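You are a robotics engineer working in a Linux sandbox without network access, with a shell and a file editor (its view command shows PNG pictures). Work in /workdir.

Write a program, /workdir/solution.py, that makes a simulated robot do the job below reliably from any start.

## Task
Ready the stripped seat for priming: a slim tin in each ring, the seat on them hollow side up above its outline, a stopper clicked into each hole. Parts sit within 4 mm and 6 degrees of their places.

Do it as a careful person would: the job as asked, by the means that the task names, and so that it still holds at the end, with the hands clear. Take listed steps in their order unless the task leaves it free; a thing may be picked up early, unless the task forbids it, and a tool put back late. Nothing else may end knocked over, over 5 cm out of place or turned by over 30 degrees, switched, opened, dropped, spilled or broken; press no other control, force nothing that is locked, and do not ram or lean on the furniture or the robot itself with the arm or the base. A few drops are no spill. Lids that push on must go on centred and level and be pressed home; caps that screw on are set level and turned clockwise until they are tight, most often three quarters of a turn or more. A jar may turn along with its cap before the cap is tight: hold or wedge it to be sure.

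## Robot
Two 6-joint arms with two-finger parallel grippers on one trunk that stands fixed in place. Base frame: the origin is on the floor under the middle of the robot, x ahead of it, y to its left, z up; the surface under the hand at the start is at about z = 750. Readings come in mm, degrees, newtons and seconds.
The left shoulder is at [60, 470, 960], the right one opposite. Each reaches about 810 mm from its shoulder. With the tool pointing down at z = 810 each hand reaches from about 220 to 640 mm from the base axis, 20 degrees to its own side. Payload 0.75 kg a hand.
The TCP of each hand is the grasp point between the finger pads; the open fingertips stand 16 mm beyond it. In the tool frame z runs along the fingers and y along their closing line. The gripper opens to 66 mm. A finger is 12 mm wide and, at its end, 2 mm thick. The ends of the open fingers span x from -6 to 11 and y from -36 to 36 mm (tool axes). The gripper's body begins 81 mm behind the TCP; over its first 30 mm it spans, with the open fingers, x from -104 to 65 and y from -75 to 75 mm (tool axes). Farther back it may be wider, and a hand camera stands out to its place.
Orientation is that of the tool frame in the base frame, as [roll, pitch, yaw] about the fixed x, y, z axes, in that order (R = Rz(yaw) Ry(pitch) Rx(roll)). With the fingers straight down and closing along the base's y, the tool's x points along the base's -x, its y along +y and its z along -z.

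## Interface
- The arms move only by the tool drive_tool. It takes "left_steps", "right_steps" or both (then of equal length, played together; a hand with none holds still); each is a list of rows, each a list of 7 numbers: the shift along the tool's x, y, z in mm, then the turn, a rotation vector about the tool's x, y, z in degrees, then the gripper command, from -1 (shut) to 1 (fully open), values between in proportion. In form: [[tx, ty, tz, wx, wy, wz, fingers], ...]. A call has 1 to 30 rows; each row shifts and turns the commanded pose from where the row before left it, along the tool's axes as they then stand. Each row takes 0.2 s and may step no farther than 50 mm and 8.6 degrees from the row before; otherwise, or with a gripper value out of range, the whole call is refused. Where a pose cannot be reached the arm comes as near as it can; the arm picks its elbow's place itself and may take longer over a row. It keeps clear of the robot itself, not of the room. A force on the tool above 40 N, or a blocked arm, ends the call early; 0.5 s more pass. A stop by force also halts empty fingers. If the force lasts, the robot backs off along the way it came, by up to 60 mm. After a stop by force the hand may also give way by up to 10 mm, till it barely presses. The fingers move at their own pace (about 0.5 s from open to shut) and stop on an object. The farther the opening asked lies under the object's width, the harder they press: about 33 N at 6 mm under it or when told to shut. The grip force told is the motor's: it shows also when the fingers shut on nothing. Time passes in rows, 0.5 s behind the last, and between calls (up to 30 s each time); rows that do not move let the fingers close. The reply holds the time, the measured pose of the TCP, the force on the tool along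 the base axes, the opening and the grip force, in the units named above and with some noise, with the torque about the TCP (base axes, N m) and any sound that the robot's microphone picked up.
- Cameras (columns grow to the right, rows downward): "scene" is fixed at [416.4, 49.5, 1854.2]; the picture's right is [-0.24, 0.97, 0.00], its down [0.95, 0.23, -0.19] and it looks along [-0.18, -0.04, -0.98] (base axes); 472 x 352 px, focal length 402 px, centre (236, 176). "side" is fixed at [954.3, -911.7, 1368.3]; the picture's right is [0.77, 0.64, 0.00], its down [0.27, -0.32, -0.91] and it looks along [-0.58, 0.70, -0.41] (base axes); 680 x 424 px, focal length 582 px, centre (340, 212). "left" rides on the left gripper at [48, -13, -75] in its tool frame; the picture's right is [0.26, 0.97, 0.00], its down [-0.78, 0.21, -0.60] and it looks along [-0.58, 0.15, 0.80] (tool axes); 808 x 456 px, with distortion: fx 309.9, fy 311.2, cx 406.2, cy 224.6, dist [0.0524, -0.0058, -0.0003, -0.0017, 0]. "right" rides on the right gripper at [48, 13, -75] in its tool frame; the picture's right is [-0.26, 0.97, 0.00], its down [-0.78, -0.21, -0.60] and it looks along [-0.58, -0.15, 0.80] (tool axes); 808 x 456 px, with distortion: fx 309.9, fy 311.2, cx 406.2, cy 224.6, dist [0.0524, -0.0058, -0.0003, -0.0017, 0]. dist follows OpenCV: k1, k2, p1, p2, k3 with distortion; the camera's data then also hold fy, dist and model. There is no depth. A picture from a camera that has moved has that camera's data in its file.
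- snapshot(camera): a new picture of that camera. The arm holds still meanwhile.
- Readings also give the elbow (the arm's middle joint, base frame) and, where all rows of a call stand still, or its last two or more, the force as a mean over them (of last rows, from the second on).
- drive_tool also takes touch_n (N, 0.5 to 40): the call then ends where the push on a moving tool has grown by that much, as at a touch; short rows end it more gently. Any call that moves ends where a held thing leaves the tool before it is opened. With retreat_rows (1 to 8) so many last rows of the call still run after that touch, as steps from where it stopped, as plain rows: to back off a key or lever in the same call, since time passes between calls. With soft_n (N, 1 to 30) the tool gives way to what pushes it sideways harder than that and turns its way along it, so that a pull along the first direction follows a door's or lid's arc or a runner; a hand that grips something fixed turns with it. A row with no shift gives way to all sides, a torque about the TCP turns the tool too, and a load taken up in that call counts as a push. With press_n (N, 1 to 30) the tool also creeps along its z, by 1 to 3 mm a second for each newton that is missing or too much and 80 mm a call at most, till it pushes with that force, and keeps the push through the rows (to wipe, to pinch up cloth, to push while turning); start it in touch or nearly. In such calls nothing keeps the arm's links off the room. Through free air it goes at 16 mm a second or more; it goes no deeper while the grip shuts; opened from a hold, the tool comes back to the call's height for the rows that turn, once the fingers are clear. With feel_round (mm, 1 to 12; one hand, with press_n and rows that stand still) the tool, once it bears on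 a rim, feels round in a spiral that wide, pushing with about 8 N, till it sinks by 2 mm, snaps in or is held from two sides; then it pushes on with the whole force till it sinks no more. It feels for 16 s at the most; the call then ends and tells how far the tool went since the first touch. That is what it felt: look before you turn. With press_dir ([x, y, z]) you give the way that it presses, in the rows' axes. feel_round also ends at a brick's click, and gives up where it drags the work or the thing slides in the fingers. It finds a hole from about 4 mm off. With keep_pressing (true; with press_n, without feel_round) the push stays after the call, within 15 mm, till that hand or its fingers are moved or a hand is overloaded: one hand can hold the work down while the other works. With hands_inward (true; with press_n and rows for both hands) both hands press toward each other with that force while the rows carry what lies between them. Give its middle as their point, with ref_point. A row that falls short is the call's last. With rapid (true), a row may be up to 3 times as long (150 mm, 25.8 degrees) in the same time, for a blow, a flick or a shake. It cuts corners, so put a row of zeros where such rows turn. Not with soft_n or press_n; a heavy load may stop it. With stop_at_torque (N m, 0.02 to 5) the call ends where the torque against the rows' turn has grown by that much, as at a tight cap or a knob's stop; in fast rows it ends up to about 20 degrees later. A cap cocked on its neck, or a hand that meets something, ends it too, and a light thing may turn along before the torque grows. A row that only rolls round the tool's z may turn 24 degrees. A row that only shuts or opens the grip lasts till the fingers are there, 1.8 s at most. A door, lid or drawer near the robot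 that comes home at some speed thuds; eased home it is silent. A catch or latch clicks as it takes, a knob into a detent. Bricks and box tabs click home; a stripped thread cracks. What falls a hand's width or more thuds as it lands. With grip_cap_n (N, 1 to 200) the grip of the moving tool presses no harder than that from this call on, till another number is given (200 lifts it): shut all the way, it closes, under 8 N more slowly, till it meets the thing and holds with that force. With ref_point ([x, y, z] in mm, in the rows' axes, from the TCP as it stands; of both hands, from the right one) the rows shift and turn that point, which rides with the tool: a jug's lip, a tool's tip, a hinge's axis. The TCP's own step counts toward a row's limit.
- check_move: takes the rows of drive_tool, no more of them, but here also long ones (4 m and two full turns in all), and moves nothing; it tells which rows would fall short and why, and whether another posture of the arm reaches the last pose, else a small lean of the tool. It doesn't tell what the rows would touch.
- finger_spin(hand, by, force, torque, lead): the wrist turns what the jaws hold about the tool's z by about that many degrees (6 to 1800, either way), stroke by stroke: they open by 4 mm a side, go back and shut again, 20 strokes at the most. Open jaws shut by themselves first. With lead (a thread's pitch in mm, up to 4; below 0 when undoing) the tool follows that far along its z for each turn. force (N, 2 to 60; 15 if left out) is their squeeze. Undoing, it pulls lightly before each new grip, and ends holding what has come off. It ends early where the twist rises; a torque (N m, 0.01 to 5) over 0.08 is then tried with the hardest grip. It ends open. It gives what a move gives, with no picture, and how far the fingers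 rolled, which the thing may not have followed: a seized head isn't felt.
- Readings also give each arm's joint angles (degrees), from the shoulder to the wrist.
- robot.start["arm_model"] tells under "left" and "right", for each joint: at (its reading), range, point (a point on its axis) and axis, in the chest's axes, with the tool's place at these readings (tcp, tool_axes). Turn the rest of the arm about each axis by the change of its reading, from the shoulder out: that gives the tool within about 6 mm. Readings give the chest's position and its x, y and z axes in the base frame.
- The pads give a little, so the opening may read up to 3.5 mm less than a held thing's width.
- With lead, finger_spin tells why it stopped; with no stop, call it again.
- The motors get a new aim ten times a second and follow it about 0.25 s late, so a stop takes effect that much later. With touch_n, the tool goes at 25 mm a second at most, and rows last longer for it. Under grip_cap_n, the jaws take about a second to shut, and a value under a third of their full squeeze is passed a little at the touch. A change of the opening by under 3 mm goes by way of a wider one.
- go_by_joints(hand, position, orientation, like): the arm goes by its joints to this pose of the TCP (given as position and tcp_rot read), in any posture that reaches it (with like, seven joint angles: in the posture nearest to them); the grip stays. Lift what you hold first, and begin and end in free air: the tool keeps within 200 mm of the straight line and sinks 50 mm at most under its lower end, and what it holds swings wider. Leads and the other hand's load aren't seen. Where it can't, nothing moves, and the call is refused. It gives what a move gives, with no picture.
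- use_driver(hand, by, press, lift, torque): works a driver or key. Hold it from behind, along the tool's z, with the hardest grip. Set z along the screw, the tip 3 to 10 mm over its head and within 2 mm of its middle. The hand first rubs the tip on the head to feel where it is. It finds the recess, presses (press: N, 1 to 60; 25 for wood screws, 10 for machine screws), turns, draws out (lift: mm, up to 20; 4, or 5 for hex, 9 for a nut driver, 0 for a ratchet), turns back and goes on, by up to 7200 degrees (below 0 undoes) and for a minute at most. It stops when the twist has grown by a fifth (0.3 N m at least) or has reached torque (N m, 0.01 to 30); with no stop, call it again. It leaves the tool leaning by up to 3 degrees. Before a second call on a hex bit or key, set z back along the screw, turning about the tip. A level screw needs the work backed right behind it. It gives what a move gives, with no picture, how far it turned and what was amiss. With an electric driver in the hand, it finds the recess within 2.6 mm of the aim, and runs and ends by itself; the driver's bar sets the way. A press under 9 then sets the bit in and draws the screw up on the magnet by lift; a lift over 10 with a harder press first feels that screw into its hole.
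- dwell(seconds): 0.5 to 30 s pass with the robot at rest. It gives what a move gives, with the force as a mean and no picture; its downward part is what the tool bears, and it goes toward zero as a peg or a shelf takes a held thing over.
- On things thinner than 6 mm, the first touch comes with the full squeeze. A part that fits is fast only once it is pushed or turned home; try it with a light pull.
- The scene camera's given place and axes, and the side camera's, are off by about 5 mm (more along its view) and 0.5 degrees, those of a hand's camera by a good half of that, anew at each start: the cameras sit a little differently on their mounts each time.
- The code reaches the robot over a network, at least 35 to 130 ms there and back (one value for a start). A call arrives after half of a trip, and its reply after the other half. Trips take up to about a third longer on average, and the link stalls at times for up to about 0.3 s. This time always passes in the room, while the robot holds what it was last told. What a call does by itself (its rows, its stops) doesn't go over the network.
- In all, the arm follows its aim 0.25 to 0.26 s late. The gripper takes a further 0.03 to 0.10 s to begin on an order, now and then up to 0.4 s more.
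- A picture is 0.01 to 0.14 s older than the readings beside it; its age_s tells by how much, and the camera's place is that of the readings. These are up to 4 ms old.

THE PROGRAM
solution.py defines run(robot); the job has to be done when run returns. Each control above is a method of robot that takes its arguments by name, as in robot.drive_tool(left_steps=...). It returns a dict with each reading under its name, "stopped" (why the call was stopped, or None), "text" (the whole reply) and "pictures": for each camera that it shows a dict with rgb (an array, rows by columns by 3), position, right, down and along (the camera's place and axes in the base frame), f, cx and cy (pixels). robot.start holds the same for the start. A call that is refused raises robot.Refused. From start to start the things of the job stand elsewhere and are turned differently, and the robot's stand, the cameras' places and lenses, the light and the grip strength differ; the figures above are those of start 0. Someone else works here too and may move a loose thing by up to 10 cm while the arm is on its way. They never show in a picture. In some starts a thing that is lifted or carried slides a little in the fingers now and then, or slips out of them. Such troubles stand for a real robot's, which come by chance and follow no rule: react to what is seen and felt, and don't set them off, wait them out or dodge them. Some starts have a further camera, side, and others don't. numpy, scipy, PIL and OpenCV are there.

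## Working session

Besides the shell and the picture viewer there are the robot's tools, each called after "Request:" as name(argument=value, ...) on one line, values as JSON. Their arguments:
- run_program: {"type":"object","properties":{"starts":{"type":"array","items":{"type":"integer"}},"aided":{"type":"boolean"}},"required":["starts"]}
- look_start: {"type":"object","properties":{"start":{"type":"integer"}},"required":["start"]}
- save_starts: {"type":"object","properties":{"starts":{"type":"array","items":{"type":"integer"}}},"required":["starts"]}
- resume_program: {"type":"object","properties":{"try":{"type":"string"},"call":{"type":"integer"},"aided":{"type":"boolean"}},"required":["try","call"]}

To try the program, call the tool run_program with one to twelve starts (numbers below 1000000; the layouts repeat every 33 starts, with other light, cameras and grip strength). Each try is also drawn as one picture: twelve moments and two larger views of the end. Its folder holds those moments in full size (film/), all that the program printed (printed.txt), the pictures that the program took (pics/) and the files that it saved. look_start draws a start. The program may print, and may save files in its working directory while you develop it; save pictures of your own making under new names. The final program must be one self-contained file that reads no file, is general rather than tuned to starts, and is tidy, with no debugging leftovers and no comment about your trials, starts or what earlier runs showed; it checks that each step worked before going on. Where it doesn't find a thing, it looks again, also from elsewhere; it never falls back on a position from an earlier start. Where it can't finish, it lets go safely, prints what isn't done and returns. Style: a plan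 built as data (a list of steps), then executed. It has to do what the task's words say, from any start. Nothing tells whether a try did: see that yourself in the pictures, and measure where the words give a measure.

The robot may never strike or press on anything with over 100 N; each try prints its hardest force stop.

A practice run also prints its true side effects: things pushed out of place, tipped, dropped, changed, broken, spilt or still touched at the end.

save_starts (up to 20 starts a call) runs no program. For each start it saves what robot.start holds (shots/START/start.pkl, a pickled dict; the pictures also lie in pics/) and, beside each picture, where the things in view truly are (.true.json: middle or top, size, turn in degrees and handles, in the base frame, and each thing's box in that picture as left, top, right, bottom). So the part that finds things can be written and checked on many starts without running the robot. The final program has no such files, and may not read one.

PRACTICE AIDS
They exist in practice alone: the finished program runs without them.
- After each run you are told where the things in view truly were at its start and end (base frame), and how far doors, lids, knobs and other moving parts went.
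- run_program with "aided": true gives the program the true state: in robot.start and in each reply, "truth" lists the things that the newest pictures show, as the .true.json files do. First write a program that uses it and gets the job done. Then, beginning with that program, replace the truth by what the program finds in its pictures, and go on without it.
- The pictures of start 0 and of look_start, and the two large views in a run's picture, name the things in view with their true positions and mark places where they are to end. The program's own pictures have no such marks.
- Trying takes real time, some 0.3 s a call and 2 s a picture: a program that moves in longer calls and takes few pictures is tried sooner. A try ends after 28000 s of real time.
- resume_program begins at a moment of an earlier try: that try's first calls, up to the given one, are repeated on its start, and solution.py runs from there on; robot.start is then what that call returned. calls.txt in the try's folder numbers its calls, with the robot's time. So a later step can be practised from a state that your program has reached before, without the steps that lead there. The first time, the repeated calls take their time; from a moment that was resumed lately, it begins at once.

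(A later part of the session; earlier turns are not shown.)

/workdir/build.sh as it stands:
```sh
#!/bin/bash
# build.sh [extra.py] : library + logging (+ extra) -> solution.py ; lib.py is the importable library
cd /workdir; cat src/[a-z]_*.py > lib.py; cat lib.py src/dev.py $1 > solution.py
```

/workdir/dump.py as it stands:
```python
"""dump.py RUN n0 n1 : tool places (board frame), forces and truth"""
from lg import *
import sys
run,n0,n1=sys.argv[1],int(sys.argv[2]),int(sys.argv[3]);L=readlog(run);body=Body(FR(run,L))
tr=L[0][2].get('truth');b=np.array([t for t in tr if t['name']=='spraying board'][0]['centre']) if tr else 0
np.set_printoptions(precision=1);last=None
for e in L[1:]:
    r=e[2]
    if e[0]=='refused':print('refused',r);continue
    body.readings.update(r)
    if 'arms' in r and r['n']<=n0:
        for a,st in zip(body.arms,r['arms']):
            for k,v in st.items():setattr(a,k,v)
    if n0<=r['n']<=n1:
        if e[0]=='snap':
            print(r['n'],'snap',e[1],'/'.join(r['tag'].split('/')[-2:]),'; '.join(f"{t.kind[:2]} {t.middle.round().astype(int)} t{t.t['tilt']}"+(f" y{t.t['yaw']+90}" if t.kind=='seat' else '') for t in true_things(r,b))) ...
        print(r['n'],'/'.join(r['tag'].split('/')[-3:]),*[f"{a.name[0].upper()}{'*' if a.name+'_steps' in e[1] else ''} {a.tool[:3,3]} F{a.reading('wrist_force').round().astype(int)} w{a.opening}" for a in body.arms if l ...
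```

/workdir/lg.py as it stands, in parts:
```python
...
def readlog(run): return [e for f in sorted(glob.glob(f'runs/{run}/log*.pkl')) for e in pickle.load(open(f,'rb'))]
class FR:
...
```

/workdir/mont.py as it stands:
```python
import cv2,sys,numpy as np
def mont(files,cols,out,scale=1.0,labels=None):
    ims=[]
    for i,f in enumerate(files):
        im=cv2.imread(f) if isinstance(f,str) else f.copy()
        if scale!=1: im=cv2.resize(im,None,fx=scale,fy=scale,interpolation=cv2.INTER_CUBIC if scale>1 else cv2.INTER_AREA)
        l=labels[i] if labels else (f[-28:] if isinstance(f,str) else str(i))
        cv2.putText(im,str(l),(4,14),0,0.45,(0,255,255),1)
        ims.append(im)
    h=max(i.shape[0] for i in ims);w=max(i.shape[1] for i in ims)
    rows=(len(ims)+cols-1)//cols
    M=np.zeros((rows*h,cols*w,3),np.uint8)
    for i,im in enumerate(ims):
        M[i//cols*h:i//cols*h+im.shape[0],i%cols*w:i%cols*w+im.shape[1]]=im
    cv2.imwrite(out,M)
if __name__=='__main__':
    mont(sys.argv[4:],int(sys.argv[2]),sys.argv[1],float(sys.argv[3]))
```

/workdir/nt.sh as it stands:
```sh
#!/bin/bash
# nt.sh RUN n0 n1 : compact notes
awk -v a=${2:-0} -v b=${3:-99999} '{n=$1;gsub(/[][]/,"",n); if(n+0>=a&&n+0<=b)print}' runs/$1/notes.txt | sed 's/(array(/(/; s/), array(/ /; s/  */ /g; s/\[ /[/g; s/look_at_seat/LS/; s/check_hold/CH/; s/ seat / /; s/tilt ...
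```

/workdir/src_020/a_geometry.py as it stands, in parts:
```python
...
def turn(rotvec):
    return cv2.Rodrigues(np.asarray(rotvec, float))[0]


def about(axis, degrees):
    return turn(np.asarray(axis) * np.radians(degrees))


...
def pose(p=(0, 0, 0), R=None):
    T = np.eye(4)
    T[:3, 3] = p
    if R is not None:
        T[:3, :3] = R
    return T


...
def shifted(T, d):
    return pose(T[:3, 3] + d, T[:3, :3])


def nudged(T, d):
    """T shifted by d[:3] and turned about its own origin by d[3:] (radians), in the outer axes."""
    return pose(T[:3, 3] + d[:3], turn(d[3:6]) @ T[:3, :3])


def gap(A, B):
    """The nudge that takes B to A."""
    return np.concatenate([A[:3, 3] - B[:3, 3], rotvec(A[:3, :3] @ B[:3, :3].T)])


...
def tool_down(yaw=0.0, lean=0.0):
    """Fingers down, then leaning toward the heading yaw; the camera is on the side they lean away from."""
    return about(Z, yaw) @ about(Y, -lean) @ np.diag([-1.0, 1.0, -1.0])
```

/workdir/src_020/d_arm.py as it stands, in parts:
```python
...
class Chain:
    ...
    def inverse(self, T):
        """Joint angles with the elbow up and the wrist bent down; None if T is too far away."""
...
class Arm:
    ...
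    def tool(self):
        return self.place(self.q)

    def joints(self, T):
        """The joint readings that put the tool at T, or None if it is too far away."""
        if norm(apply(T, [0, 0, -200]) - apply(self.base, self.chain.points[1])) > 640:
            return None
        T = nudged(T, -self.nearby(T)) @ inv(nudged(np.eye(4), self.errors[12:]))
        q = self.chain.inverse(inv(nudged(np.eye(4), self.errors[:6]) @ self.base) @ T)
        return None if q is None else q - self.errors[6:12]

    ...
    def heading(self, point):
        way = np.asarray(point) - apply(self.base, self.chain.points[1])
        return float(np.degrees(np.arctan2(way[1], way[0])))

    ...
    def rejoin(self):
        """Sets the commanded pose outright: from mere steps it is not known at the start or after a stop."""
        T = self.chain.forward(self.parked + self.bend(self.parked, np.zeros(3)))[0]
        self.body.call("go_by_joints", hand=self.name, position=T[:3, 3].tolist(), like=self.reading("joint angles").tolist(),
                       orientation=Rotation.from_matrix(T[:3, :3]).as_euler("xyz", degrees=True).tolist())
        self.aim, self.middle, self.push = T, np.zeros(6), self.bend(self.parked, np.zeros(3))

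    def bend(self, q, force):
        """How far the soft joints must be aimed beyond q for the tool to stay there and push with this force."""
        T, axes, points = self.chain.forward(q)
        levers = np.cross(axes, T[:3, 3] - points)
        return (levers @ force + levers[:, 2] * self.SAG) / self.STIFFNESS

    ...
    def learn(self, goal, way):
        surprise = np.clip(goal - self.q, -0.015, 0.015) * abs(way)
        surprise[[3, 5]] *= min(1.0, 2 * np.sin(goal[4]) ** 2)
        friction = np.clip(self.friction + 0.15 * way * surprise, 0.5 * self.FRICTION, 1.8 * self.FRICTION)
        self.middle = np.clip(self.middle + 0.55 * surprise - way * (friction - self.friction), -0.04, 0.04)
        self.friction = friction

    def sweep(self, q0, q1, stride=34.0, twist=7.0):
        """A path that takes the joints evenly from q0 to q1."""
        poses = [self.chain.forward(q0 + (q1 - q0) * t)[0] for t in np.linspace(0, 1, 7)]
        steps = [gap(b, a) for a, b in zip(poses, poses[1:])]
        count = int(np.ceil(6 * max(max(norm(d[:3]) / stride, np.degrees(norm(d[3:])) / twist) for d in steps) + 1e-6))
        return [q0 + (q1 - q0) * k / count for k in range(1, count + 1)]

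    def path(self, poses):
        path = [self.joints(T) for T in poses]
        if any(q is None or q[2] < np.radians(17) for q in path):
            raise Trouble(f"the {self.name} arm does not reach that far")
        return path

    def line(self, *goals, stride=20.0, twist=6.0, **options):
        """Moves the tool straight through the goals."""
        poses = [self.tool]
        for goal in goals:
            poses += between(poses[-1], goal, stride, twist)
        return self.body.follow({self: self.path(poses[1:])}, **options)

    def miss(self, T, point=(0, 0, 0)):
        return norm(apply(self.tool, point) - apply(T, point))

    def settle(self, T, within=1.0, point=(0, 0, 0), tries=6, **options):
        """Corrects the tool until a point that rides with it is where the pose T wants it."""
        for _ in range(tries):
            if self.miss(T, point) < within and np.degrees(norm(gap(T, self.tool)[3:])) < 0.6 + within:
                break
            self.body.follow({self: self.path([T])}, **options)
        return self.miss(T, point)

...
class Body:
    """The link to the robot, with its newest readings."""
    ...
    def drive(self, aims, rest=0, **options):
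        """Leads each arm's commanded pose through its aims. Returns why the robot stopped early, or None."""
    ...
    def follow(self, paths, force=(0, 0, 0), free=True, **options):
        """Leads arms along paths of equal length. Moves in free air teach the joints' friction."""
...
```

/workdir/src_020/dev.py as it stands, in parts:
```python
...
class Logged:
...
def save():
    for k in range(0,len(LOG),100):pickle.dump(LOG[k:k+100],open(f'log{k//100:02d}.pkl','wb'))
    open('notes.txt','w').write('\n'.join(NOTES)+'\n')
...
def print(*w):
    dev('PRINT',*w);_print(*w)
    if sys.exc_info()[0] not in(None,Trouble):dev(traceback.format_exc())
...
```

```bash
cd /workdir && python dump.py 020_start24 191 203 l | cut -c1-160;  python dump.py 020_start24 278 292 r | cut -c1-160; cat > q2.py <<'E'
"""q2.py RUN hand n0 n1: joint-level aims (reconstructed from last snap's aim) minus q, in degrees"""
from lg import *
import sys
run,hand,n0,n1=sys.argv[1],sys.argv[2],int(sys.argv[3]),int(sys.argv[4]);L=readlog(run);body=Body(FR(run,L));a=body.arms[hand=='right']
for e in L[1:]:
    r=e[2]
    if e[0]=='refused':continue
    q0=a.q;body.readings.update(r)
    if 'arms' in r:
        for k,v in r['arms'][hand=='right'].items():setattr(a,k,v)
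        if n0<=r['n']<=n1:print('middle',np.degrees(a.middle),'fric',np.degrees(a.friction),'push',np.degrees(a.push),'q',np.degrees(a.q).round())
    if e[0]=='drive_tool' and hand+'_steps' in e[1]:
        for row in e[1][hand+'_steps']:a.aim=a.aim@pose(row[:3],turn(np.radians(row[3:6])))
        if n0<=r['n']<=n1:print(r['n'],r['tag'].split('/')[-1][:8].ljust(8),'moved',np.degrees(a.q-q0),'lead-sag',np.degrees(a.chain.inverse(a.aim)-a.q-a.bend(a.q,np.zeros(3))),a.tool[:3,3].round(1))
E
python q2.py 020_start24 right 278 292
```

```text
191 view/travel/go L* [-23.5 -30.4 194.9] F[ 2 -3  3] w65.7  
192 snap left inspect/look se [  0 -85 100] t0 y0.0; ti [ -1 -27  46] t0; ti [  -1 -163   46] t0; st [   2 -417   13] t0; st [ -91 -285   13] t0; st [  1 -70 10
193 take/open_to/open_to L* [-23.  -30.  193.2] F[0 0 2] w27.7  
194 take/travel/go L* [-27.  -47.5 157.6] F[ 2 -1  2] w27.7  
195 snap left take/look se [  0 -85 100] t0 y0.0; ti [ -1 -27  46] t0; ti [  -1 -163   46] t0; st [   2 -417   13] t0; st [ -91 -285   13] t0; st [  1 -70 108] 
196 click_a_stopper/take/slide L* [-16.3 -49.8 143.2] F[-10   8   1] w27.7  
197 snap left take/look se [  0 -85 100] t0 y0.0; ti [ -1 -27  46] t0; ti [  -1 -163   46] t0; st [   2 -417   13] t0; st [ -91 -285   13] t0; st [  1 -70 108] 
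198 click_a_stopper/take/slide L* [-14.3 -55.8 138.3] F[-9  8 -1] w27.7  
199 click_a_stopper/take/slide L* [ -1.6 -67.3 119.4] F[-10   9   0] w27.7  
200 click_a_stopper/take/settle L* [ -1.5 -67.4 117.8] F[10 -9  0] w27.7  
201 click_a_stopper/take/settle L* [ -3.5 -66.9 115.5] F[ 10 -10  -2] w27.7  
202 click_a_stopper/take/settle L* [ -3.8 -66.  115.5] F[ 5 -6 -3] w27.7  
203 overview/park/go L* [-238.6  567.3  295.8] F[7 3 2] w27.7  
278 snap right push_in/look_at_seat se [  0 -85 100] t0 y0.0; ti [ -1 -27  46] t0; ti [  -1 -163   46] t0; st [-60 -22 150] t0; st [ -91 -285   13] t0; st [ 58 
279 click_a_stopper/push_in/slide R* [-62.1 -23.8 134.8] F[1 3 4] w11.6  
280 click_a_stopper/push_in/settle R* [-60.8 -24.  126.5] F[-7 -9  1] w11.6  
281 click_a_stopper/push_in/settle R* [-59.2 -22.5 127.9] F[-4 -8  1] w11.6  
282 click_a_stopper/push_in/settle R* [-61.6 -21.4 126.5] F[ 8 10 -2] w11.6  
283 click_a_stopper/push_in/settle R* [-60.7 -23.7 127.7] F[ 7 12 -2] w11.6  
284 click_a_stopper/push_in/settle R* [-61.1 -24.7 127. ] F[-3 -5  1] w11.6  
285 click_a_stopper/push_in/settle R* [-60.4 -23.6 126.4] F[ -6 -10   0] w11.6  
286 click_a_stopper/push_in/settle R* [-61.5 -23.3 127.4] F[ 7 11 -2] w11.6  
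287 click_a_stopper/push_in/settle R* [-61.7 -23.5 127.7] F[-4 -6  1] w11.6  
288 click_a_stopper/push_in/slide R* [-58.6 -21.1 122.5] F[ -9 -12   3] w11.6  
289 click_a_stopper/push_in R* [-59.7 -21.9 120.6] F[ 7 10  0] w11.6  snap
290 click_a_stopper/release/relax R* [-59.5 -21.6 123.5] F[-4 -4 -2] w11.6  pop
291 release/open_to/open_to R* [-58.9 -21.9 124. ] F[-1 -2 -3] w40.0  
292 click_a_stopper/release R* [-83.6 -35.8 159. ] F[ 7  9 -2] w40.0  
middle [ 0.02 -0.13  0.25  0.16 -0.14 -0.08] fric [0.11 1.21 0.46 0.23 0.23 0.23] push [ 0.   -1.64 -0.52  0.   -0.17  0.  ] q [ 54.  48.  54. -31.  41.  38.]
279 slide    moved [-0.14  1.55  2.42 -2.06 -3.39  2.93] lead-sag [-0.1   1.68 -0.31 -0.04  0.19 -0.21] [-62.1 -23.8 134.8]
280 settle   moved [-0.1   1.   -0.51  0.    0.01 -0.18] lead-sag [-0.    1.4  -0.6  -0.54  0.18  0.46] [-60.8 -24.  126.5]
281 settle   moved [ 0.07  0.32 -0.65 -0.65  0.09  0.45] lead-sag [ 0.14  1.09 -0.04 -0.08 -0.23  0.19] [-59.2 -22.5 127.9]
282 settle   moved [ 0.1  -0.05  0.19  0.75 -0.08  0.05] lead-sag [ 0.03 -1.47  0.61 -0.25 -0.24  0.14] [-61.6 -21.4 126.5]
283 settle   moved [-0.12 -0.52  0.99 -0.95 -0.67  0.45] lead-sag [-0.06 -1.11 -0.21  0.08  0.38 -0.31] [-60.7 -23.7 127.7]
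284 settle   moved [-0.01 -0.03 -0.01  0.26  0.41 -0.41] lead-sag [ 0.18  1.66 -1.04  0.28  0.59 -0.38] [-61.1 -24.7 127. ]
285 settle   moved [ 0.05  0.44 -0.73  0.01  0.37  0.07] lead-sag [ 0.15  1.37 -0.69  0.32  0.3  -0.46] [-60.4 -23.6 126.4]
286 settle   moved [ 0.01 -0.37  0.62  0.05 -0.6   0.  ] lead-sag [ 0.14 -0.99 -0.64  0.31  0.5  -0.5 ] [-61.5 -23.3 127.4]
287 settle   moved [-0.01 -0.1   0.13  0.03 -0.04  0.05] lead-sag [ 0.15  1.8  -1.56  0.28  1.06 -0.61] [-61.7 -23.5 127.7]
288 slide    moved [ 0.01  1.29 -1.28 -0.82 -0.07  0.93] lead-sag [ 0.14  1.35 -0.16 -0.11 -0.07  0.01] [-58.6 -21.1 122.5]
289 push_in  moved [-0.02 -0.06  0.3   0.4   0.01 -0.3 ] lead-sag [-0.08 -0.64  0.54 -0.33  0.19  0.31] [-59.7 -21.9 120.6]
290 relax    moved [ 0.02 -0.1  -0.39  0.26  0.47 -0.28] lead-sag [-0.05 -0.25 -0.24 -0.24  0.1   0.27] [-59.5 -21.6 123.5]
291 open_to  moved [-0.04 -0.08  0.13 -0.26 -0.17  0.36] lead-sag [-0.01 -0.17 -0.36  0.01  0.26 -0.09] [-58.9 -21.9 124. ]
292 release  moved [ 1.3  -8.66  9.6  -2.22 -0.31  3.19] lead-sag [ 0.3  -1.48  0.94 -0.71 -0.13  0.85] [-83.6 -35.8 159. ]
```

```bash
cd /workdir && cat > p10.py <<'E'

def run(robot):
    body=Body(robot); out=[]; rng=np.random.default_rng(1)
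    def P(*w): out.append(' '.join(str(x) for x in w))
    np.set_printoptions(precision=1)
    for a in body.arms: body.follow({a:a.sweep(a.q,a.parked)}); a.rejoin()
    arm=body.arms[1]
    def slow(T,rows,**o):
        """ramp the aim evenly over rows"""
        aims,q,way=arm.aims(arm.path([T]),np.zeros(3)); s=arm.aim
        body.drive({arm:[nudged(s,gap(aims[0],s)*k/rows) for k in range(1,rows+1)]})
        arm.learn(q,way)
    def m0(T):
        arm.line(shifted(T,13.5*Z),stride=8); arm.settle(shifted(T,8*Z),0.8,tries=8); arm.line(shifted(T,3.5*Z),stride=2,free=False)
    def m1(T):
        for h in (24,16,9.5,3.5): arm.line(shifted(T,h*Z),stride=4)
    def m2(T):
        for h in (24,16,9.5,3.5): slow(shifted(T,h*Z),8)
    def m3(T):
        arm.line(shifted(T,13.5*Z),stride=8)
        for k in range(6):
            if arm.miss(shifted(T,8*Z))<0.8:break
            slow(shifted(T,8*Z),8)
        slow(shifted(T,3.5*Z),8)
    def m4(T):
        for h in (24,16,9.5,3.5): slow(shifted(T,h*Z),1)
    for p,lean in (([520,0,960],45),([380,-100,930],0),([500,-200,940],25)):
        R=tool_down(arm.heading(p),lean); res={}
        for k in range(6):
            for m in (m0,m1,m2,m3,m4):
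                T=pose(p+rng.normal(size=3)*[8,8,2],R)
                body.follow({arm:arm.sweep(arm.q,arm.joints(shifted(T,40*Z+rng.normal(size=3)*[2,2,0])))})
                n=body.robot.n; m(T); d=about(Z,-arm.heading(p))@(arm.tool[:3,3]-T[:3,3]-3.5*Z)
                res.setdefault(m.__name__,[]).append(np.r_[d,body.robot.n-n])
        for k,v in res.items():
            v=np.array(v);P(p,k,'mean',v.mean(0),'rms',np.sqrt((v[:,:3]**2).mean(0)),'lateral',np.hypot(v[:,0],v[:,1]))
    open('notes2.txt','w').write('\n'.join(out)+'\n')
_r=run
def run(robot): _r(Logged(robot)); save()
E
./build.sh p10.py
```

```text
(no output)
```

Request:
run_program(starts=[24,39], aided=true)

```text
start 24: the program ran to its end; ended at 692 s after 513 calls; force stops 0; side effects: none; picture: runs/021_start24/film.png
truly, at the start (base frame, mm): stripped seat middle [572.0, 327.0, 767.0], turned -90.0 degrees; slim tin middle [630.0, -162.0, 805.0], turned 92.0 degrees; slim tin middle [576.0, -443.0, 796.0], turned -8.0 degrees; masking stopper middle [574.0, -347.0, 772.0], turned 165.0 degrees; masking stopper middle [481.0, -215.0, 772.0], turned -32.0 degrees; masking stopper middle [652.0, -247.0, 772.0], turned -82.0 degrees; spraying board middle [572.0, 70.0, 759.0], turned -90.0 degrees
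truly, at the end (base frame, mm): stripped seat middle [572.0, 327.0, 767.0], turned -90.0 degrees; slim tin middle [630.0, -162.0, 805.0], turned 92.0 degrees; slim tin middle [576.0, -443.0, 796.0], turned -8.0 degrees; masking stopper middle [574.0, -347.0, 772.0], turned 165.0 degrees; masking stopper middle [481.0, -215.0, 772.0], turned -32.0 degrees; masking stopper middle [652.0, -247.0, 772.0], turned -82.0 degrees; wire brush middle [722.0, -95.0, 770.0], turned -90.0 degrees; hub cap middle [775.0, -300.0, 782.0], turned -70.0 degrees; spraying board middle [572.0, 70.0, 759.0], turned -90.0 degrees; tricycle wheel middle [775.0, -300.0, 765.0], turned -70.0 degrees; flat screwdriver middle [775.0, -100.0, 765.0], turned 92.0 degrees; cordless drill wire brush middle [880.0, -113.0, 952.0], turned to 0.0 degrees (shut 0.0, open 360.0); steel parts dish middle [775.0, -468.0, 771.0], turned -90.0 degrees; lid middle [910.0, -285.0, 869.0], turned -85.0 degrees; sanding block middle [745.0, 100.0, 765.0], turned -86.0 degrees; gloss paint tin middle [910.0, -285.0, 808.0], turned -85.0 degrees
truly, parts that move: cordless drill gear slider slides from 0 (shut) to 14 (open) mm: 0 at the start, 0 to 0 on the way, 0 at the end; cordless drill trigger slides from 0 (shut) to 9 (open) mm: -0 at the start, -0 to -0 on the way, -0 at the end; cordless drill reversing slider slides from 0 (shut) to 6 (open) mm: 0 at the start, 0 to 0 on the way, 0 at the end; cordless drill wire brush turns from 0 (shut) to 360 (open) degrees: 0 at the start, 0 to 0 on the way, 0 at the end

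start 39: the program ran to its end; ended at 734 s after 503 calls; force stops 0; side effects: none; picture: runs/021_start39/film.png
truly, at the start (base frame, mm): stripped seat middle [472.0, 228.0, 767.0], turned -90.0 degrees; slim tin middle [453.0, -518.0, 796.0], turned -57.0 degrees; slim tin middle [481.0, -129.0, 805.0], turned -111.0 degrees; masking stopper middle [548.0, -101.0, 772.0], turned -142.0 degrees; masking stopper middle [419.0, -117.0, 772.0], turned 65.0 degrees; masking stopper middle [444.0, -336.0, 772.0], turned 93.0 degrees; spraying board middle [472.0, -30.0, 759.0], turned -90.0 degrees; wire brush middle [622.0, -195.0, 770.0], turned -90.0 degrees; sanding block middle [645.0, 0.0, 765.0], turned -86.0 degrees; cotton rag middle [676.0, 167.0, 756.0], its own corners [[720.0, 207.0, 753.0], [771.0, 107.0, 753.0], [618.0, 69.0, 753.0], [585.0, 233.0, 753.0]], 94% lying open; flat screwdriver middle [675.0, -200.0, 765.0], turned 92.0 degrees; rusty bolt middle [645.0, 300.0, 764.0], turned -90.0 degrees; rusty nut middle [625.0, 335.0, 752.0], turned -90.0 degrees
truly, at the end (base frame, mm): stripped seat middle [472.0, 228.0, 767.0], turned -90.0 degrees; slim tin middle [453.0, -518.0, 796.0], turned -57.0 degrees; slim tin middle [481.0, -129.0, 805.0], turned -111.0 degrees; masking stopper middle [548.0, -101.0, 772.0], turned -142.0 degrees; masking stopper middle [419.0, -117.0, 772.0], turned 65.0 degrees; masking stopper middle [444.0, -336.0, 772.0], turned 93.0 degrees; wire brush middle [622.0, -195.0, 770.0], turned -90.0 degrees; flat screwdriver middle [675.0, -200.0, 765.0], turned 92.0 degrees; spraying board middle [472.0, -30.0, 759.0], turned -90.0 degrees; cordless drill wire brush middle [780.0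, -213.0, 952.0], turned to 0.0 degrees (shut 0.0, open 360.0); hub cap middle [675.0, -400.0, 782.0], turned -70.0 degrees; sanding block middle [645.0, 0.0, 765.0], turned -86.0 degrees; cordless drill trigger middle [780.0, -73.0, 904.0], slid to -0.0 (shut 0.0, open 9.0); tricycle wheel middle [675.0, -400.0, 765.0], turned -70.0 degrees; cordless drill middle [780.0, -68.0, 896.0], turned -90.0 degrees; cordless drill gear slider middle [780.0, -58.0, 988.0], slid to 0.0 (shut 0.0, open 14.0)
truly, parts that move: cordless drill gear slider slides from 0 (shut) to 14 (open) mm: 0 at the start, 0 to 0 on the way, 0 at the end; cordless drill reversing slider slides from 0 (shut) to 6 (open) mm: 0 at the start, 0 to 0 on the way, 0 at the end; cordless drill trigger slides from 0 (shut) to 9 (open) mm: -0 at the start, -0 to -0 on the way, -0 at the end; cordless drill wire brush turns from 0 (shut) to 360 (open) degrees: 0 at the start, 0 to 0 on the way, 0 at the end
```

```bash
cd /workdir && cat runs/021_start*/notes2.txt
```

```text
[520, 0, 960] m0 mean [ 0.5 -0.1  0.2  5. ] rms [0.6 0.3 0.5] lateral [0.6 0.5 0.7 1.1 0.4 0.9]
[520, 0, 960] m1 mean [-0.  -0.1  0.2  4. ] rms [0.2 0.3 0.4] lateral [0.7 0.1 0.2 0.2 0.4 0.3]
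[520, 0, 960] m2 mean [-0.   0.4  0.1  4. ] rms [0.3 0.5 0.4] lateral [0.8 0.6 0.5 0.4 0.5 0.6]
[520, 0, 960] m3 mean [-0.2  0.1 -0.5  5.7] rms [0.5 1.3 2. ] lateral [0.2 2.9 1.4 1.2 0.3 0.5]
[520, 0, 960] m4 mean [-0.1 -0.1 -0.3  4. ] rms [0.2 0.6 0.4] lateral [0.4 0.3 0.4 0.3 1.2 0.5]
[380, -100, 930] m0 mean [-0.1 -0.1 -1.   5.3] rms [0.4 0.6 1.8] lateral [0.9 0.3 0.8 0.9 0.5 0.5]
[380, -100, 930] m1 mean [-0.  -0.3 -0.2  4. ] rms [0.6 0.3 0.6] lateral [0.4 0.5 0.5 1.1 0.7 0.4]
[380, -100, 930] m2 mean [-0.  -0.4 -0.4  4. ] rms [0.5 0.6 1.1] lateral [0.3 1.1 0.9 0.6 0.5 0.8]
[380, -100, 930] m3 mean [ 0.4  0.  -0.5  5.2] rms [0.6 0.4 1. ] lateral [0.8 0.5 0.4 0.5 1.2 0.6]
[380, -100, 930] m4 mean [-0.1  0.2  0.2  4. ] rms [0.8 0.5 1.1] lateral [1.1 1.1 0.1 0.7 0.8 1. ]
[500, -200, 940] m0 mean [-0.2 -0.3  0.2  6.5] rms [0.5 0.6 1. ] lateral [1.3 0.3 0.4 0.7 0.6 0.6]
[500, -200, 940] m1 mean [ 0.1  0.3 -0.3  4. ] rms [0.4 0.4 0.4] lateral [0.8 0.9 0.2 0.4 0.4 0.3]
[500, -200, 940] m2 mean [-0.2 -0.  -0.   4. ] rms [0.4 0.5 1. ] lateral [0.4 0.9 0.7 0.6 0.5 0.7]
[500, -200, 940] m3 mean [-0.  -1.   0.3  6.2] rms [0.3 1.3 0.9] lateral [1.4 2.8 0.2 0.5 0.6 1.1]
[500, -200, 940] m4 mean [ 0.4 -0.2 -0.2  4. ] rms [0.5 0.4 0.5] lateral [0.8 0.9 0.4 0.5 0.6 0.5]
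[520, 0, 960] m0 mean [0.1 0.1 0.2 5.3] rms [0.8 0.4 2.1] lateral [0.7 1.6 0.5 0.4 1.  0.4]
[520, 0, 960] m1 mean [0.1 0.2 0.  4. ] rms [0.4 0.6 0.6] lateral [1.  0.2 0.9 0.7 0.5 0.6]
[520, 0, 960] m2 mean [-0.4  0.  -0.6  4. ] rms [0.4 0.2 1.4] lateral [0.8 0.1 0.3 0.7 0.2 0.4]
[520, 0, 960] m3 mean [ 0.1  0.2 -0.6  4.8] rms [0.3 0.8 0.9] lateral [0.5 0.4 0.7 1.7 0.3 0.4]
[520, 0, 960] m4 mean [ 0.2 -0.4  0.   4. ] rms [0.8 0.5 0.5] lateral [1.2 1.  0.6 0.6 0.9 1.3]
[380, -100, 930] m0 mean [-0.2 -0.1 -0.7  4.8] rms [0.6 0.4 1. ] lateral [0.3 1.1 0.2 0.4 1.2 0.6]
[380, -100, 930] m1 mean [ 0.3 -0.4  0.5  4. ] rms [0.7 0.5 0.8] lateral [1.  0.6 0.2 0.5 1.3 0.8]
[380, -100, 930] m2 mean [ 0.4 -0.2  0.1  4. ] rms [0.6 0.3 0.6] lateral [0.8 0.6 1.1 0.5 0.3 0.3]
[380, -100, 930] m3 mean [ 0.  -0.1 -1.   7. ] rms [0.4 0.4 1.3] lateral [0.5 0.7 0.1 0.3 1.  0.4]
[380, -100, 930] m4 mean [-0.2  0.3 -0.6  4. ] rms [0.7 0.6 1.2] lateral [1.7 0.5 0.4 0.9 0.4 1.1]
[500, -200, 940] m0 mean [ 0.1 -0.1 -0.1  3.8] rms [0.6 0.9 0.5] lateral [1.9 0.5 0.7 0.9 0.1 1.3]
[500, -200, 940] m1 mean [-0.3  0.  -0.4  4. ] rms [0.5 0.4 0.9] lateral [0.7 0.3 0.3 0.9 0.8 0.4]
[500, -200, 940] m2 mean [-0.1  0.2  0.3  4. ] rms [0.3 0.5 1.1] lateral [0.3 0.4 0.3 0.9 0.6 0.3]
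[500, -200, 940] m3 mean [-0.4  0.4 -0.2  6.3] rms [0.6 0.5 1. ] lateral [0.7 0.4 0.3 1.4 1.  0.4]
[500, -200, 940] m4 mean [0.3 0.2 0.7 4. ] rms [0.6 0.5 1. ] lateral [0.2 0.3 1.2 0.6 0.2 1.4]
```

```bash
cd /workdir && for f in runs/020*/notes.txt; do echo -n "$(echo $f | cut -c6-16) "; grep "measure_seat\|==" $f | sed 's/\[ */[/g; s/  */ /g' | awk '/== the seat lies on the tins/{s="L"} /above its outline/{s="T"} /clicked/{s="c"; printf "c "} /measure_seat/{gsub(/[][]/,""); if($6>50 && !(s=="T" && last==1 && (($4-x)^2+($5-y)^2<0.2)))printf "%s(%.1f,%.1f,%s|e%s,%s) ", s,$4,$5+85,$10,$13,$14; x=$4;y=$5;last=1}'; echo; done
```

```text
020_start15 L(0.5,0.2,-0.5|e0.5,0.2) c c c T(0.6,-0.4,-1.3|e-0.4,-0.4) 
020_start24 L(-0.1,0.2,-0.3|e-0.1,0.2) c c c c c c T(1.9,1.2,0.4|e-0.1,0.2) 
020_start34 L(-0.6,-0.2,-0.4|e-0.6,-0.2) c c c T(-0.7,-2.1,-1.1|e0.3,-0.1) 
020_start37 L(2.4,-0.6,-0.6|e0.4,0.4) T(1.0,-0.4,-0.7|e0.,0.6) c c c 
020_start38 L(-0.3,-0.2,-1.3|e-0.3,-0.2) c c c T(1.3,-2.6,-2.0|e-0.7,-0.6) T(2.2,-0.3,0.2|e1.2,-0.3) 
020_start39 L(-2.5,0.6,-2.2|e-0.5,0.6) T(2.1,-1.1,-0.9|e0.1,0.9) T(2.9,-0.7,-0.1|e-0.1,0.3) T(1.3,-2.1,-0.2|e0.3,0.9) T(1.0,-0.2,-0.2|e-0.,0.8) c c c T(2.3,-1.4,0.6|e-0.7,-0.4) T(-0.5,-1.4,-0.1|e-0.5,0.6) 
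020_start42 L(1.1,0.8,-0.1|e0.1,0.8) c c c c T(2.6,0.2,-0.0|e-0.4,1.2) T(-0.7,0.5,-0.3|e-0.7,0.5) 
020_start45 L(0.3,0.4,-0.6|e-0.7,0.4) c c c T(0.9,-0.5,-0.2|e-0.1,0.5) 
020_start46 L(1.1,0.4,-0.5|e0.1,0.4) c c c T(1.4,-1.0,-1.3|e-0.6,1.) 
020_start59 L(0.8,0.0,-0.5|e-0.2,-0.) c c c T(2.9,-1.4,-0.5|e-0.1,0.6) T(0.4,-0.3,0.5|e-0.6,-0.3) 
020_start63 L(-1.4,-1.2,-0.1|e-0.4,0.8) c c c T(-1.6,-2.8,-0.4|e0.4,0.2) T(0.3,1.3,0.1|e0.3,0.3) 
020_start65 L(-0.9,1.7,-0.9|e0.1,0.7) c c c T(0.5,-0.4,-1.2|e-0.5,0.6) 
```

```bash
cd /workdir && python dump.py 020_start39 198 208 | cut -c1-170; python dump.py 020_start39 290 301 | cut -c1-170;  python q2.py 020_start39 right 408 414 | cut -c1-200
```

```text
198 snap right lift_the_seat se [-47  95  30] t0 y-25.0; ti [   0 -163   46] t0; ti [ -1 -26  46] t0; st [  76 -397   13] t0; st [  16 -366   13] t0; st [ -28 -306   13] 
199 lift_the_seat/carry L* [ 11.2  67.8 127.7] F[ 2 -1 -1] w3.3 R* [  -6.6 -236.4  122.6] F[2 2 1] w3.0  
200 lift_the_seat/carry L* [ 10.9  67.2 114.9] F[ 3 -3  7] w3.5 R* [  -5.5 -236.7  112.3] F[0 2 2] w3.0  
201 lift_the_seat/centre_seat/carry L* [ 10.4  67.1 115.3] F[-5  6  1] w3.6 R* [  -6.2 -236.7  111.7] F[ 7  4 -1] w3.0  
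202 lift_the_seat/leave_seat/relax L* [ 10.2  67.3 115.4] F[-3  5  0] w3.6 R* [  -6.4 -236.5  111.5] F[ 7  4 -1] w3.0  
203 lift_the_seat/leave_seat/open_to L* [  9.6  66.9 117. ] F[ 4 -4  2] w21.6 R* [  -6.2 -237.5  111.7] F[ 2  0 -2] w22.1  
204 lift_the_seat/leave_seat L* [ -3.   67.3 173.2] F[ 1 -1 -4] w21.6 R [  -6.2 -237.4  111.9] F[ 3  0 -2] w22.1  
205 lift_the_seat/leave_seat L [ -3.1  67.4 174.2] F[ 1 -1 -4] w21.6 R* [  -7.5 -236.5  170.7] F[-1 -2 -4] w22.1  
206 view/park/go L* [-167.5  670.3  294.5] F[6 4 2] w21.6 R [  -7.2 -235.8  174.4] F[ 2  1 -2] w22.1  
207 view/park/rejoin L [-168.6  670.3  294.3] F[-3 -1  0] w21.6 R [  -7.2 -235.8  174.6] F[ 2  2 -2] w22.1  
208 view/travel/go L [-168.   670.4  294.1] F[-3 -2  0] w21.6 R* [-111.3 -200.2  328.5] F[6 3 4] w22.1  
290 grip_seat/pinch/settle L [ -6.9  67.  112.1] F[-1  0  3] w22.0 R* [  11.4 -237.3  131.4] F[-3 -1 -3] w22.3  
291 grip_seat/pinch/slide L [ -6.9  67.  112. ] F[0 0 5] w21.8 R* [  10.1 -237.8  111. ] F[2 1 3] w22.3  
292 grip_seat/pinch/settle L [ -6.8  67.  112. ] F[0 1 5] w21.8 R* [  10.1 -237.2  110.2] F[5 3 0] w22.3  
293 grip_seat/pinch/settle L [ -6.8  67.  112. ] F[0 1 5] w21.8 R* [  12.7 -237.4  112.2] F[-2 -1 -2] w22.3  
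294 grip_seat/pinch/settle L [ -6.8  67.  112. ] F[0 0 4] w21.8 R* [  11.1 -237.7  111.5] F[ 7  3 -1] w22.3  
295 grip_seat/shut_on_rim/open_to L* [ -7.6  66.  112.3] F[-3  4  4] w4.0 R* [  10.  -237.1  111.4] F[5 1 0] w2.8  
296 trim_the_seat/carry L* [ -8.2  67.2 112.1] F[  8 -11  -1] w3.9 R* [  12.5 -236.1  112.9] F[-8 -5  0] w2.8  
297 trim_the_seat/leave_seat/relax L* [ -8.3  67.2 112. ] F[ 1 -2 -4] w3.9 R* [  13.1 -236.2  113.1] F[-5 -3  0] w2.8  
298 trim_the_seat/leave_seat/open_to L* [ -8.3  67.1 112.4] F[ 6 -8  0] w21.8 R* [  13.3 -236.1  113.2] F[-5 -2 -1] w21.9  
299 trim_the_seat/leave_seat L* [-19.6  66.6 165.6] F[ 1  0 -4] w21.7 R [  13.6 -236.   113.4] F[-4 -3  0] w21.9  
300 trim_the_seat/leave_seat L [-19.5  66.3 166.9] F[ 1 -1 -3] w21.7 R* [  13.9 -235.3  167.5] F[-2 -1 -4] w21.9  
301 view/park/go L* [-163.5  671.6  293.7] F[6 4 1] w21.7 R [  14.2 -234.4  170.4] F[ 4  2 -3] w21.9  
middle [ 0.08  0.14 -0.12  0.03 -0.01  0.18] fric [0.21 0.69 0.55 0.11 0.25 0.11] push [ 0.   -1.08 -0.31  0.    0.14  0.  ] q [ -11.   30.  115.   80.   36. -126.]
409 slide    moved [ 0.82  1.18 -1.31 -0.06 -0.78  0.64] lead-sag [ 0.3   0.75 -0.55 -0.21 -0.38  0.36] [  61.5 -410.6   42.2]
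410 settle   moved [ 0.22  0.21  0.01  0.55 -0.24 -0.42] lead-sag [ 0.28  0.85 -0.74 -0.26 -0.32  0.77] [  61.9 -409.5   40.8]
411 slide    moved [ 1.89  3.38 -2.87  1.85 -1.15 -0.52] lead-sag [ 0.3   1.04 -0.51  0.56 -0.35 -0.59] [  74.1 -398.9   26.3]
412 settle   moved [ 0.09  0.24  0.29  0.85 -0.12 -0.93] lead-sag [ 0.21  0.92  0.34 -0.09 -0.24  0.12] [  72.8 -398.1   23.8]
413 open_to  moved [ 0.05 -0.05  0.01  0.01  0.28  0.34] lead-sag [ 0.17  0.97  0.33 -0.1  -0.52 -0.22] [  72.7 -396.9   24.6]
414 slide    moved [ 0.01 -6.45  0.1  -8.56  0.54  9.87] lead-sag [-0.03 -0.32  0.62 -0.29 -0.05  0.13] [  75.2 -398.2   68. ]
```

```bash
cd /workdir && ./nt.sh 020_start42 20 175 | grep -v "LS\|CH" | cut -c1-110 | sed 's/ clock.*//' | head -40; echo; ./nt.sh 020_start65 15 60 | cut -c1-110 | sed 's/ clock.*//'
```

```text
[21] == the parts are found
[30] [-0.4 259.4 8. ] yaw -0.4 | err [-0.4 2.4 0. ] yaw 0.0
[30] tin [61.5 -221.8 46.1] tilt 1 | err [-1.5 0.2 0.1] tilt 0
[30] tin [44.2 -380.6 44.9] tilt 1 | err [-0.8 1.4 -1.1] tilt 0
[30] st [65.5 -150.2 11.1] tilt 2 | err [-0.5 -0.2 -1.9] tilt 0
[30] st [-35.6 28.8 15.2] tilt 1 | err [0.4 -2.2 2.2] tilt 0
[30] st [-25.8 -484.1 4.9] tilt 1 | err [0.2 2.9 0.9] tilt 0
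[30] == no st is in the way
[34] inspect left st [-36.2 30.9 13.7] | err [-0.2 -0.1 0.7] tilt 0
[57] inspect left st [-75.5 -109.3 13.8] | err [0.5 0.7 0.8] tilt 0
[57] == no st is in the way
[61] inspect right st [-75.4 -110.2 13.7] | err [0.6 -0.2 0.7] tilt 0
[88] inspect right st [-75.8 -440.9 4.2] | err [2.2 2.1 0.2] tilt 0
[88] == no st is in the way
[90] inspect right tin [62.1 -222.2 45.4] tilt 1 | err [-0.9 -0.2 -0.6] tilt 0
[121] inspect right tin [90. -501.8 36.2] tilt 1 | err [1. 2.2 -0.8] tilt 0
[121] == no st is in the way
[123] inspect right st [66.3 -149.2 12.3] | err [0.3 0.8 -0.7] tilt 0
[147] inspect right st [-92.3 -499.9 3.7] | err [1.7 1.1 -0.3] tilt 0
[147] == a tin stands in each ring
[149] PRINT Not yet so that a tin stands in each ring: a tin is not where it was.
[149] == the parts are found
[158] [-0.4 259.4 8. ] yaw -0.4 | err [-0.4 2.4 0. ] yaw 0.0
[158] tin [44.5 -381.1 46.3] tilt 1 | err [-0.5 0.9 0.3] tilt 0
[158] tin [16.6 -559.4 36.9] tilt 1 | err [0.6 1.6 -0.1] tilt 0
[158] st [-76.5 -440. 4.9] tilt 1 | err [1.5 3. 0.9] tilt 0
[158] st [-25.8 -484.3 5.1] tilt 1 | err [0.2 2.7 1.1] tilt 0
[158] st [-93. -498.2 4. ] tilt 1 | err [1. 2.8 -0. ] tilt 0
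[158] == a tin stands in each ring
[160] inspect right tin [44.7 -380.9 45.1] tilt 1 | err [-0.3 1.1 -0.9] tilt 0

[21] == the parts are found
[30] PRINT Not yet so that the parts are found: a tin is not in sight.
[30] == the parts are found
[39] [-17.1 261.6 8. ] yaw -0.2 | err [-0.1 2.6 0. ] yaw 0.0
[39] tin [-21.1 -444.7 41.2] tilt 13 | err [-1.1 0.3 -0.8] tilt 12
[39] tin [-9.2 44.4 46. ] tilt 1 | err [-0.2 -1.6 0. ] tilt 0
[39] st [-23.4 -347.2 14.3] tilt 1 | err [0.6 1.8 1.3] tilt 0
[39] st [12.3 -202.2 13.9] tilt 2 | err [0.3 -0.2 0.9] tilt 0
[39] st [-77.8 -178.3 13.2] tilt 1 | err [1.2 -0.3 0.2] tilt 0
[39] == no st is in the way
[41] inspect right st [-78.6 -178.3 13.1] | err [0.4 -0.3 0.1] tilt 0
[53] CH right [2.6 0. 12.2] axis [-0.3 1.5 -100. ] w 12.20 0.68 st [-78.1 -179.1 47.1] tilt 1 | err [0.9 -0.1 
[55] CH right [3.1 -0. 11.2] axis [1.3 -0.3 -100. ] w 12.20 0.71 st [43.4 -349.2 53.3] tilt 1 | err [-0.6 1.8 
[57] CH right [3.1 0.1 11.1] axis [1. 0.1 -100. ] w 12.20 0.68 st [46.2 -349.1 24. ] | err [-0.8 0.9 -0. ] til
```

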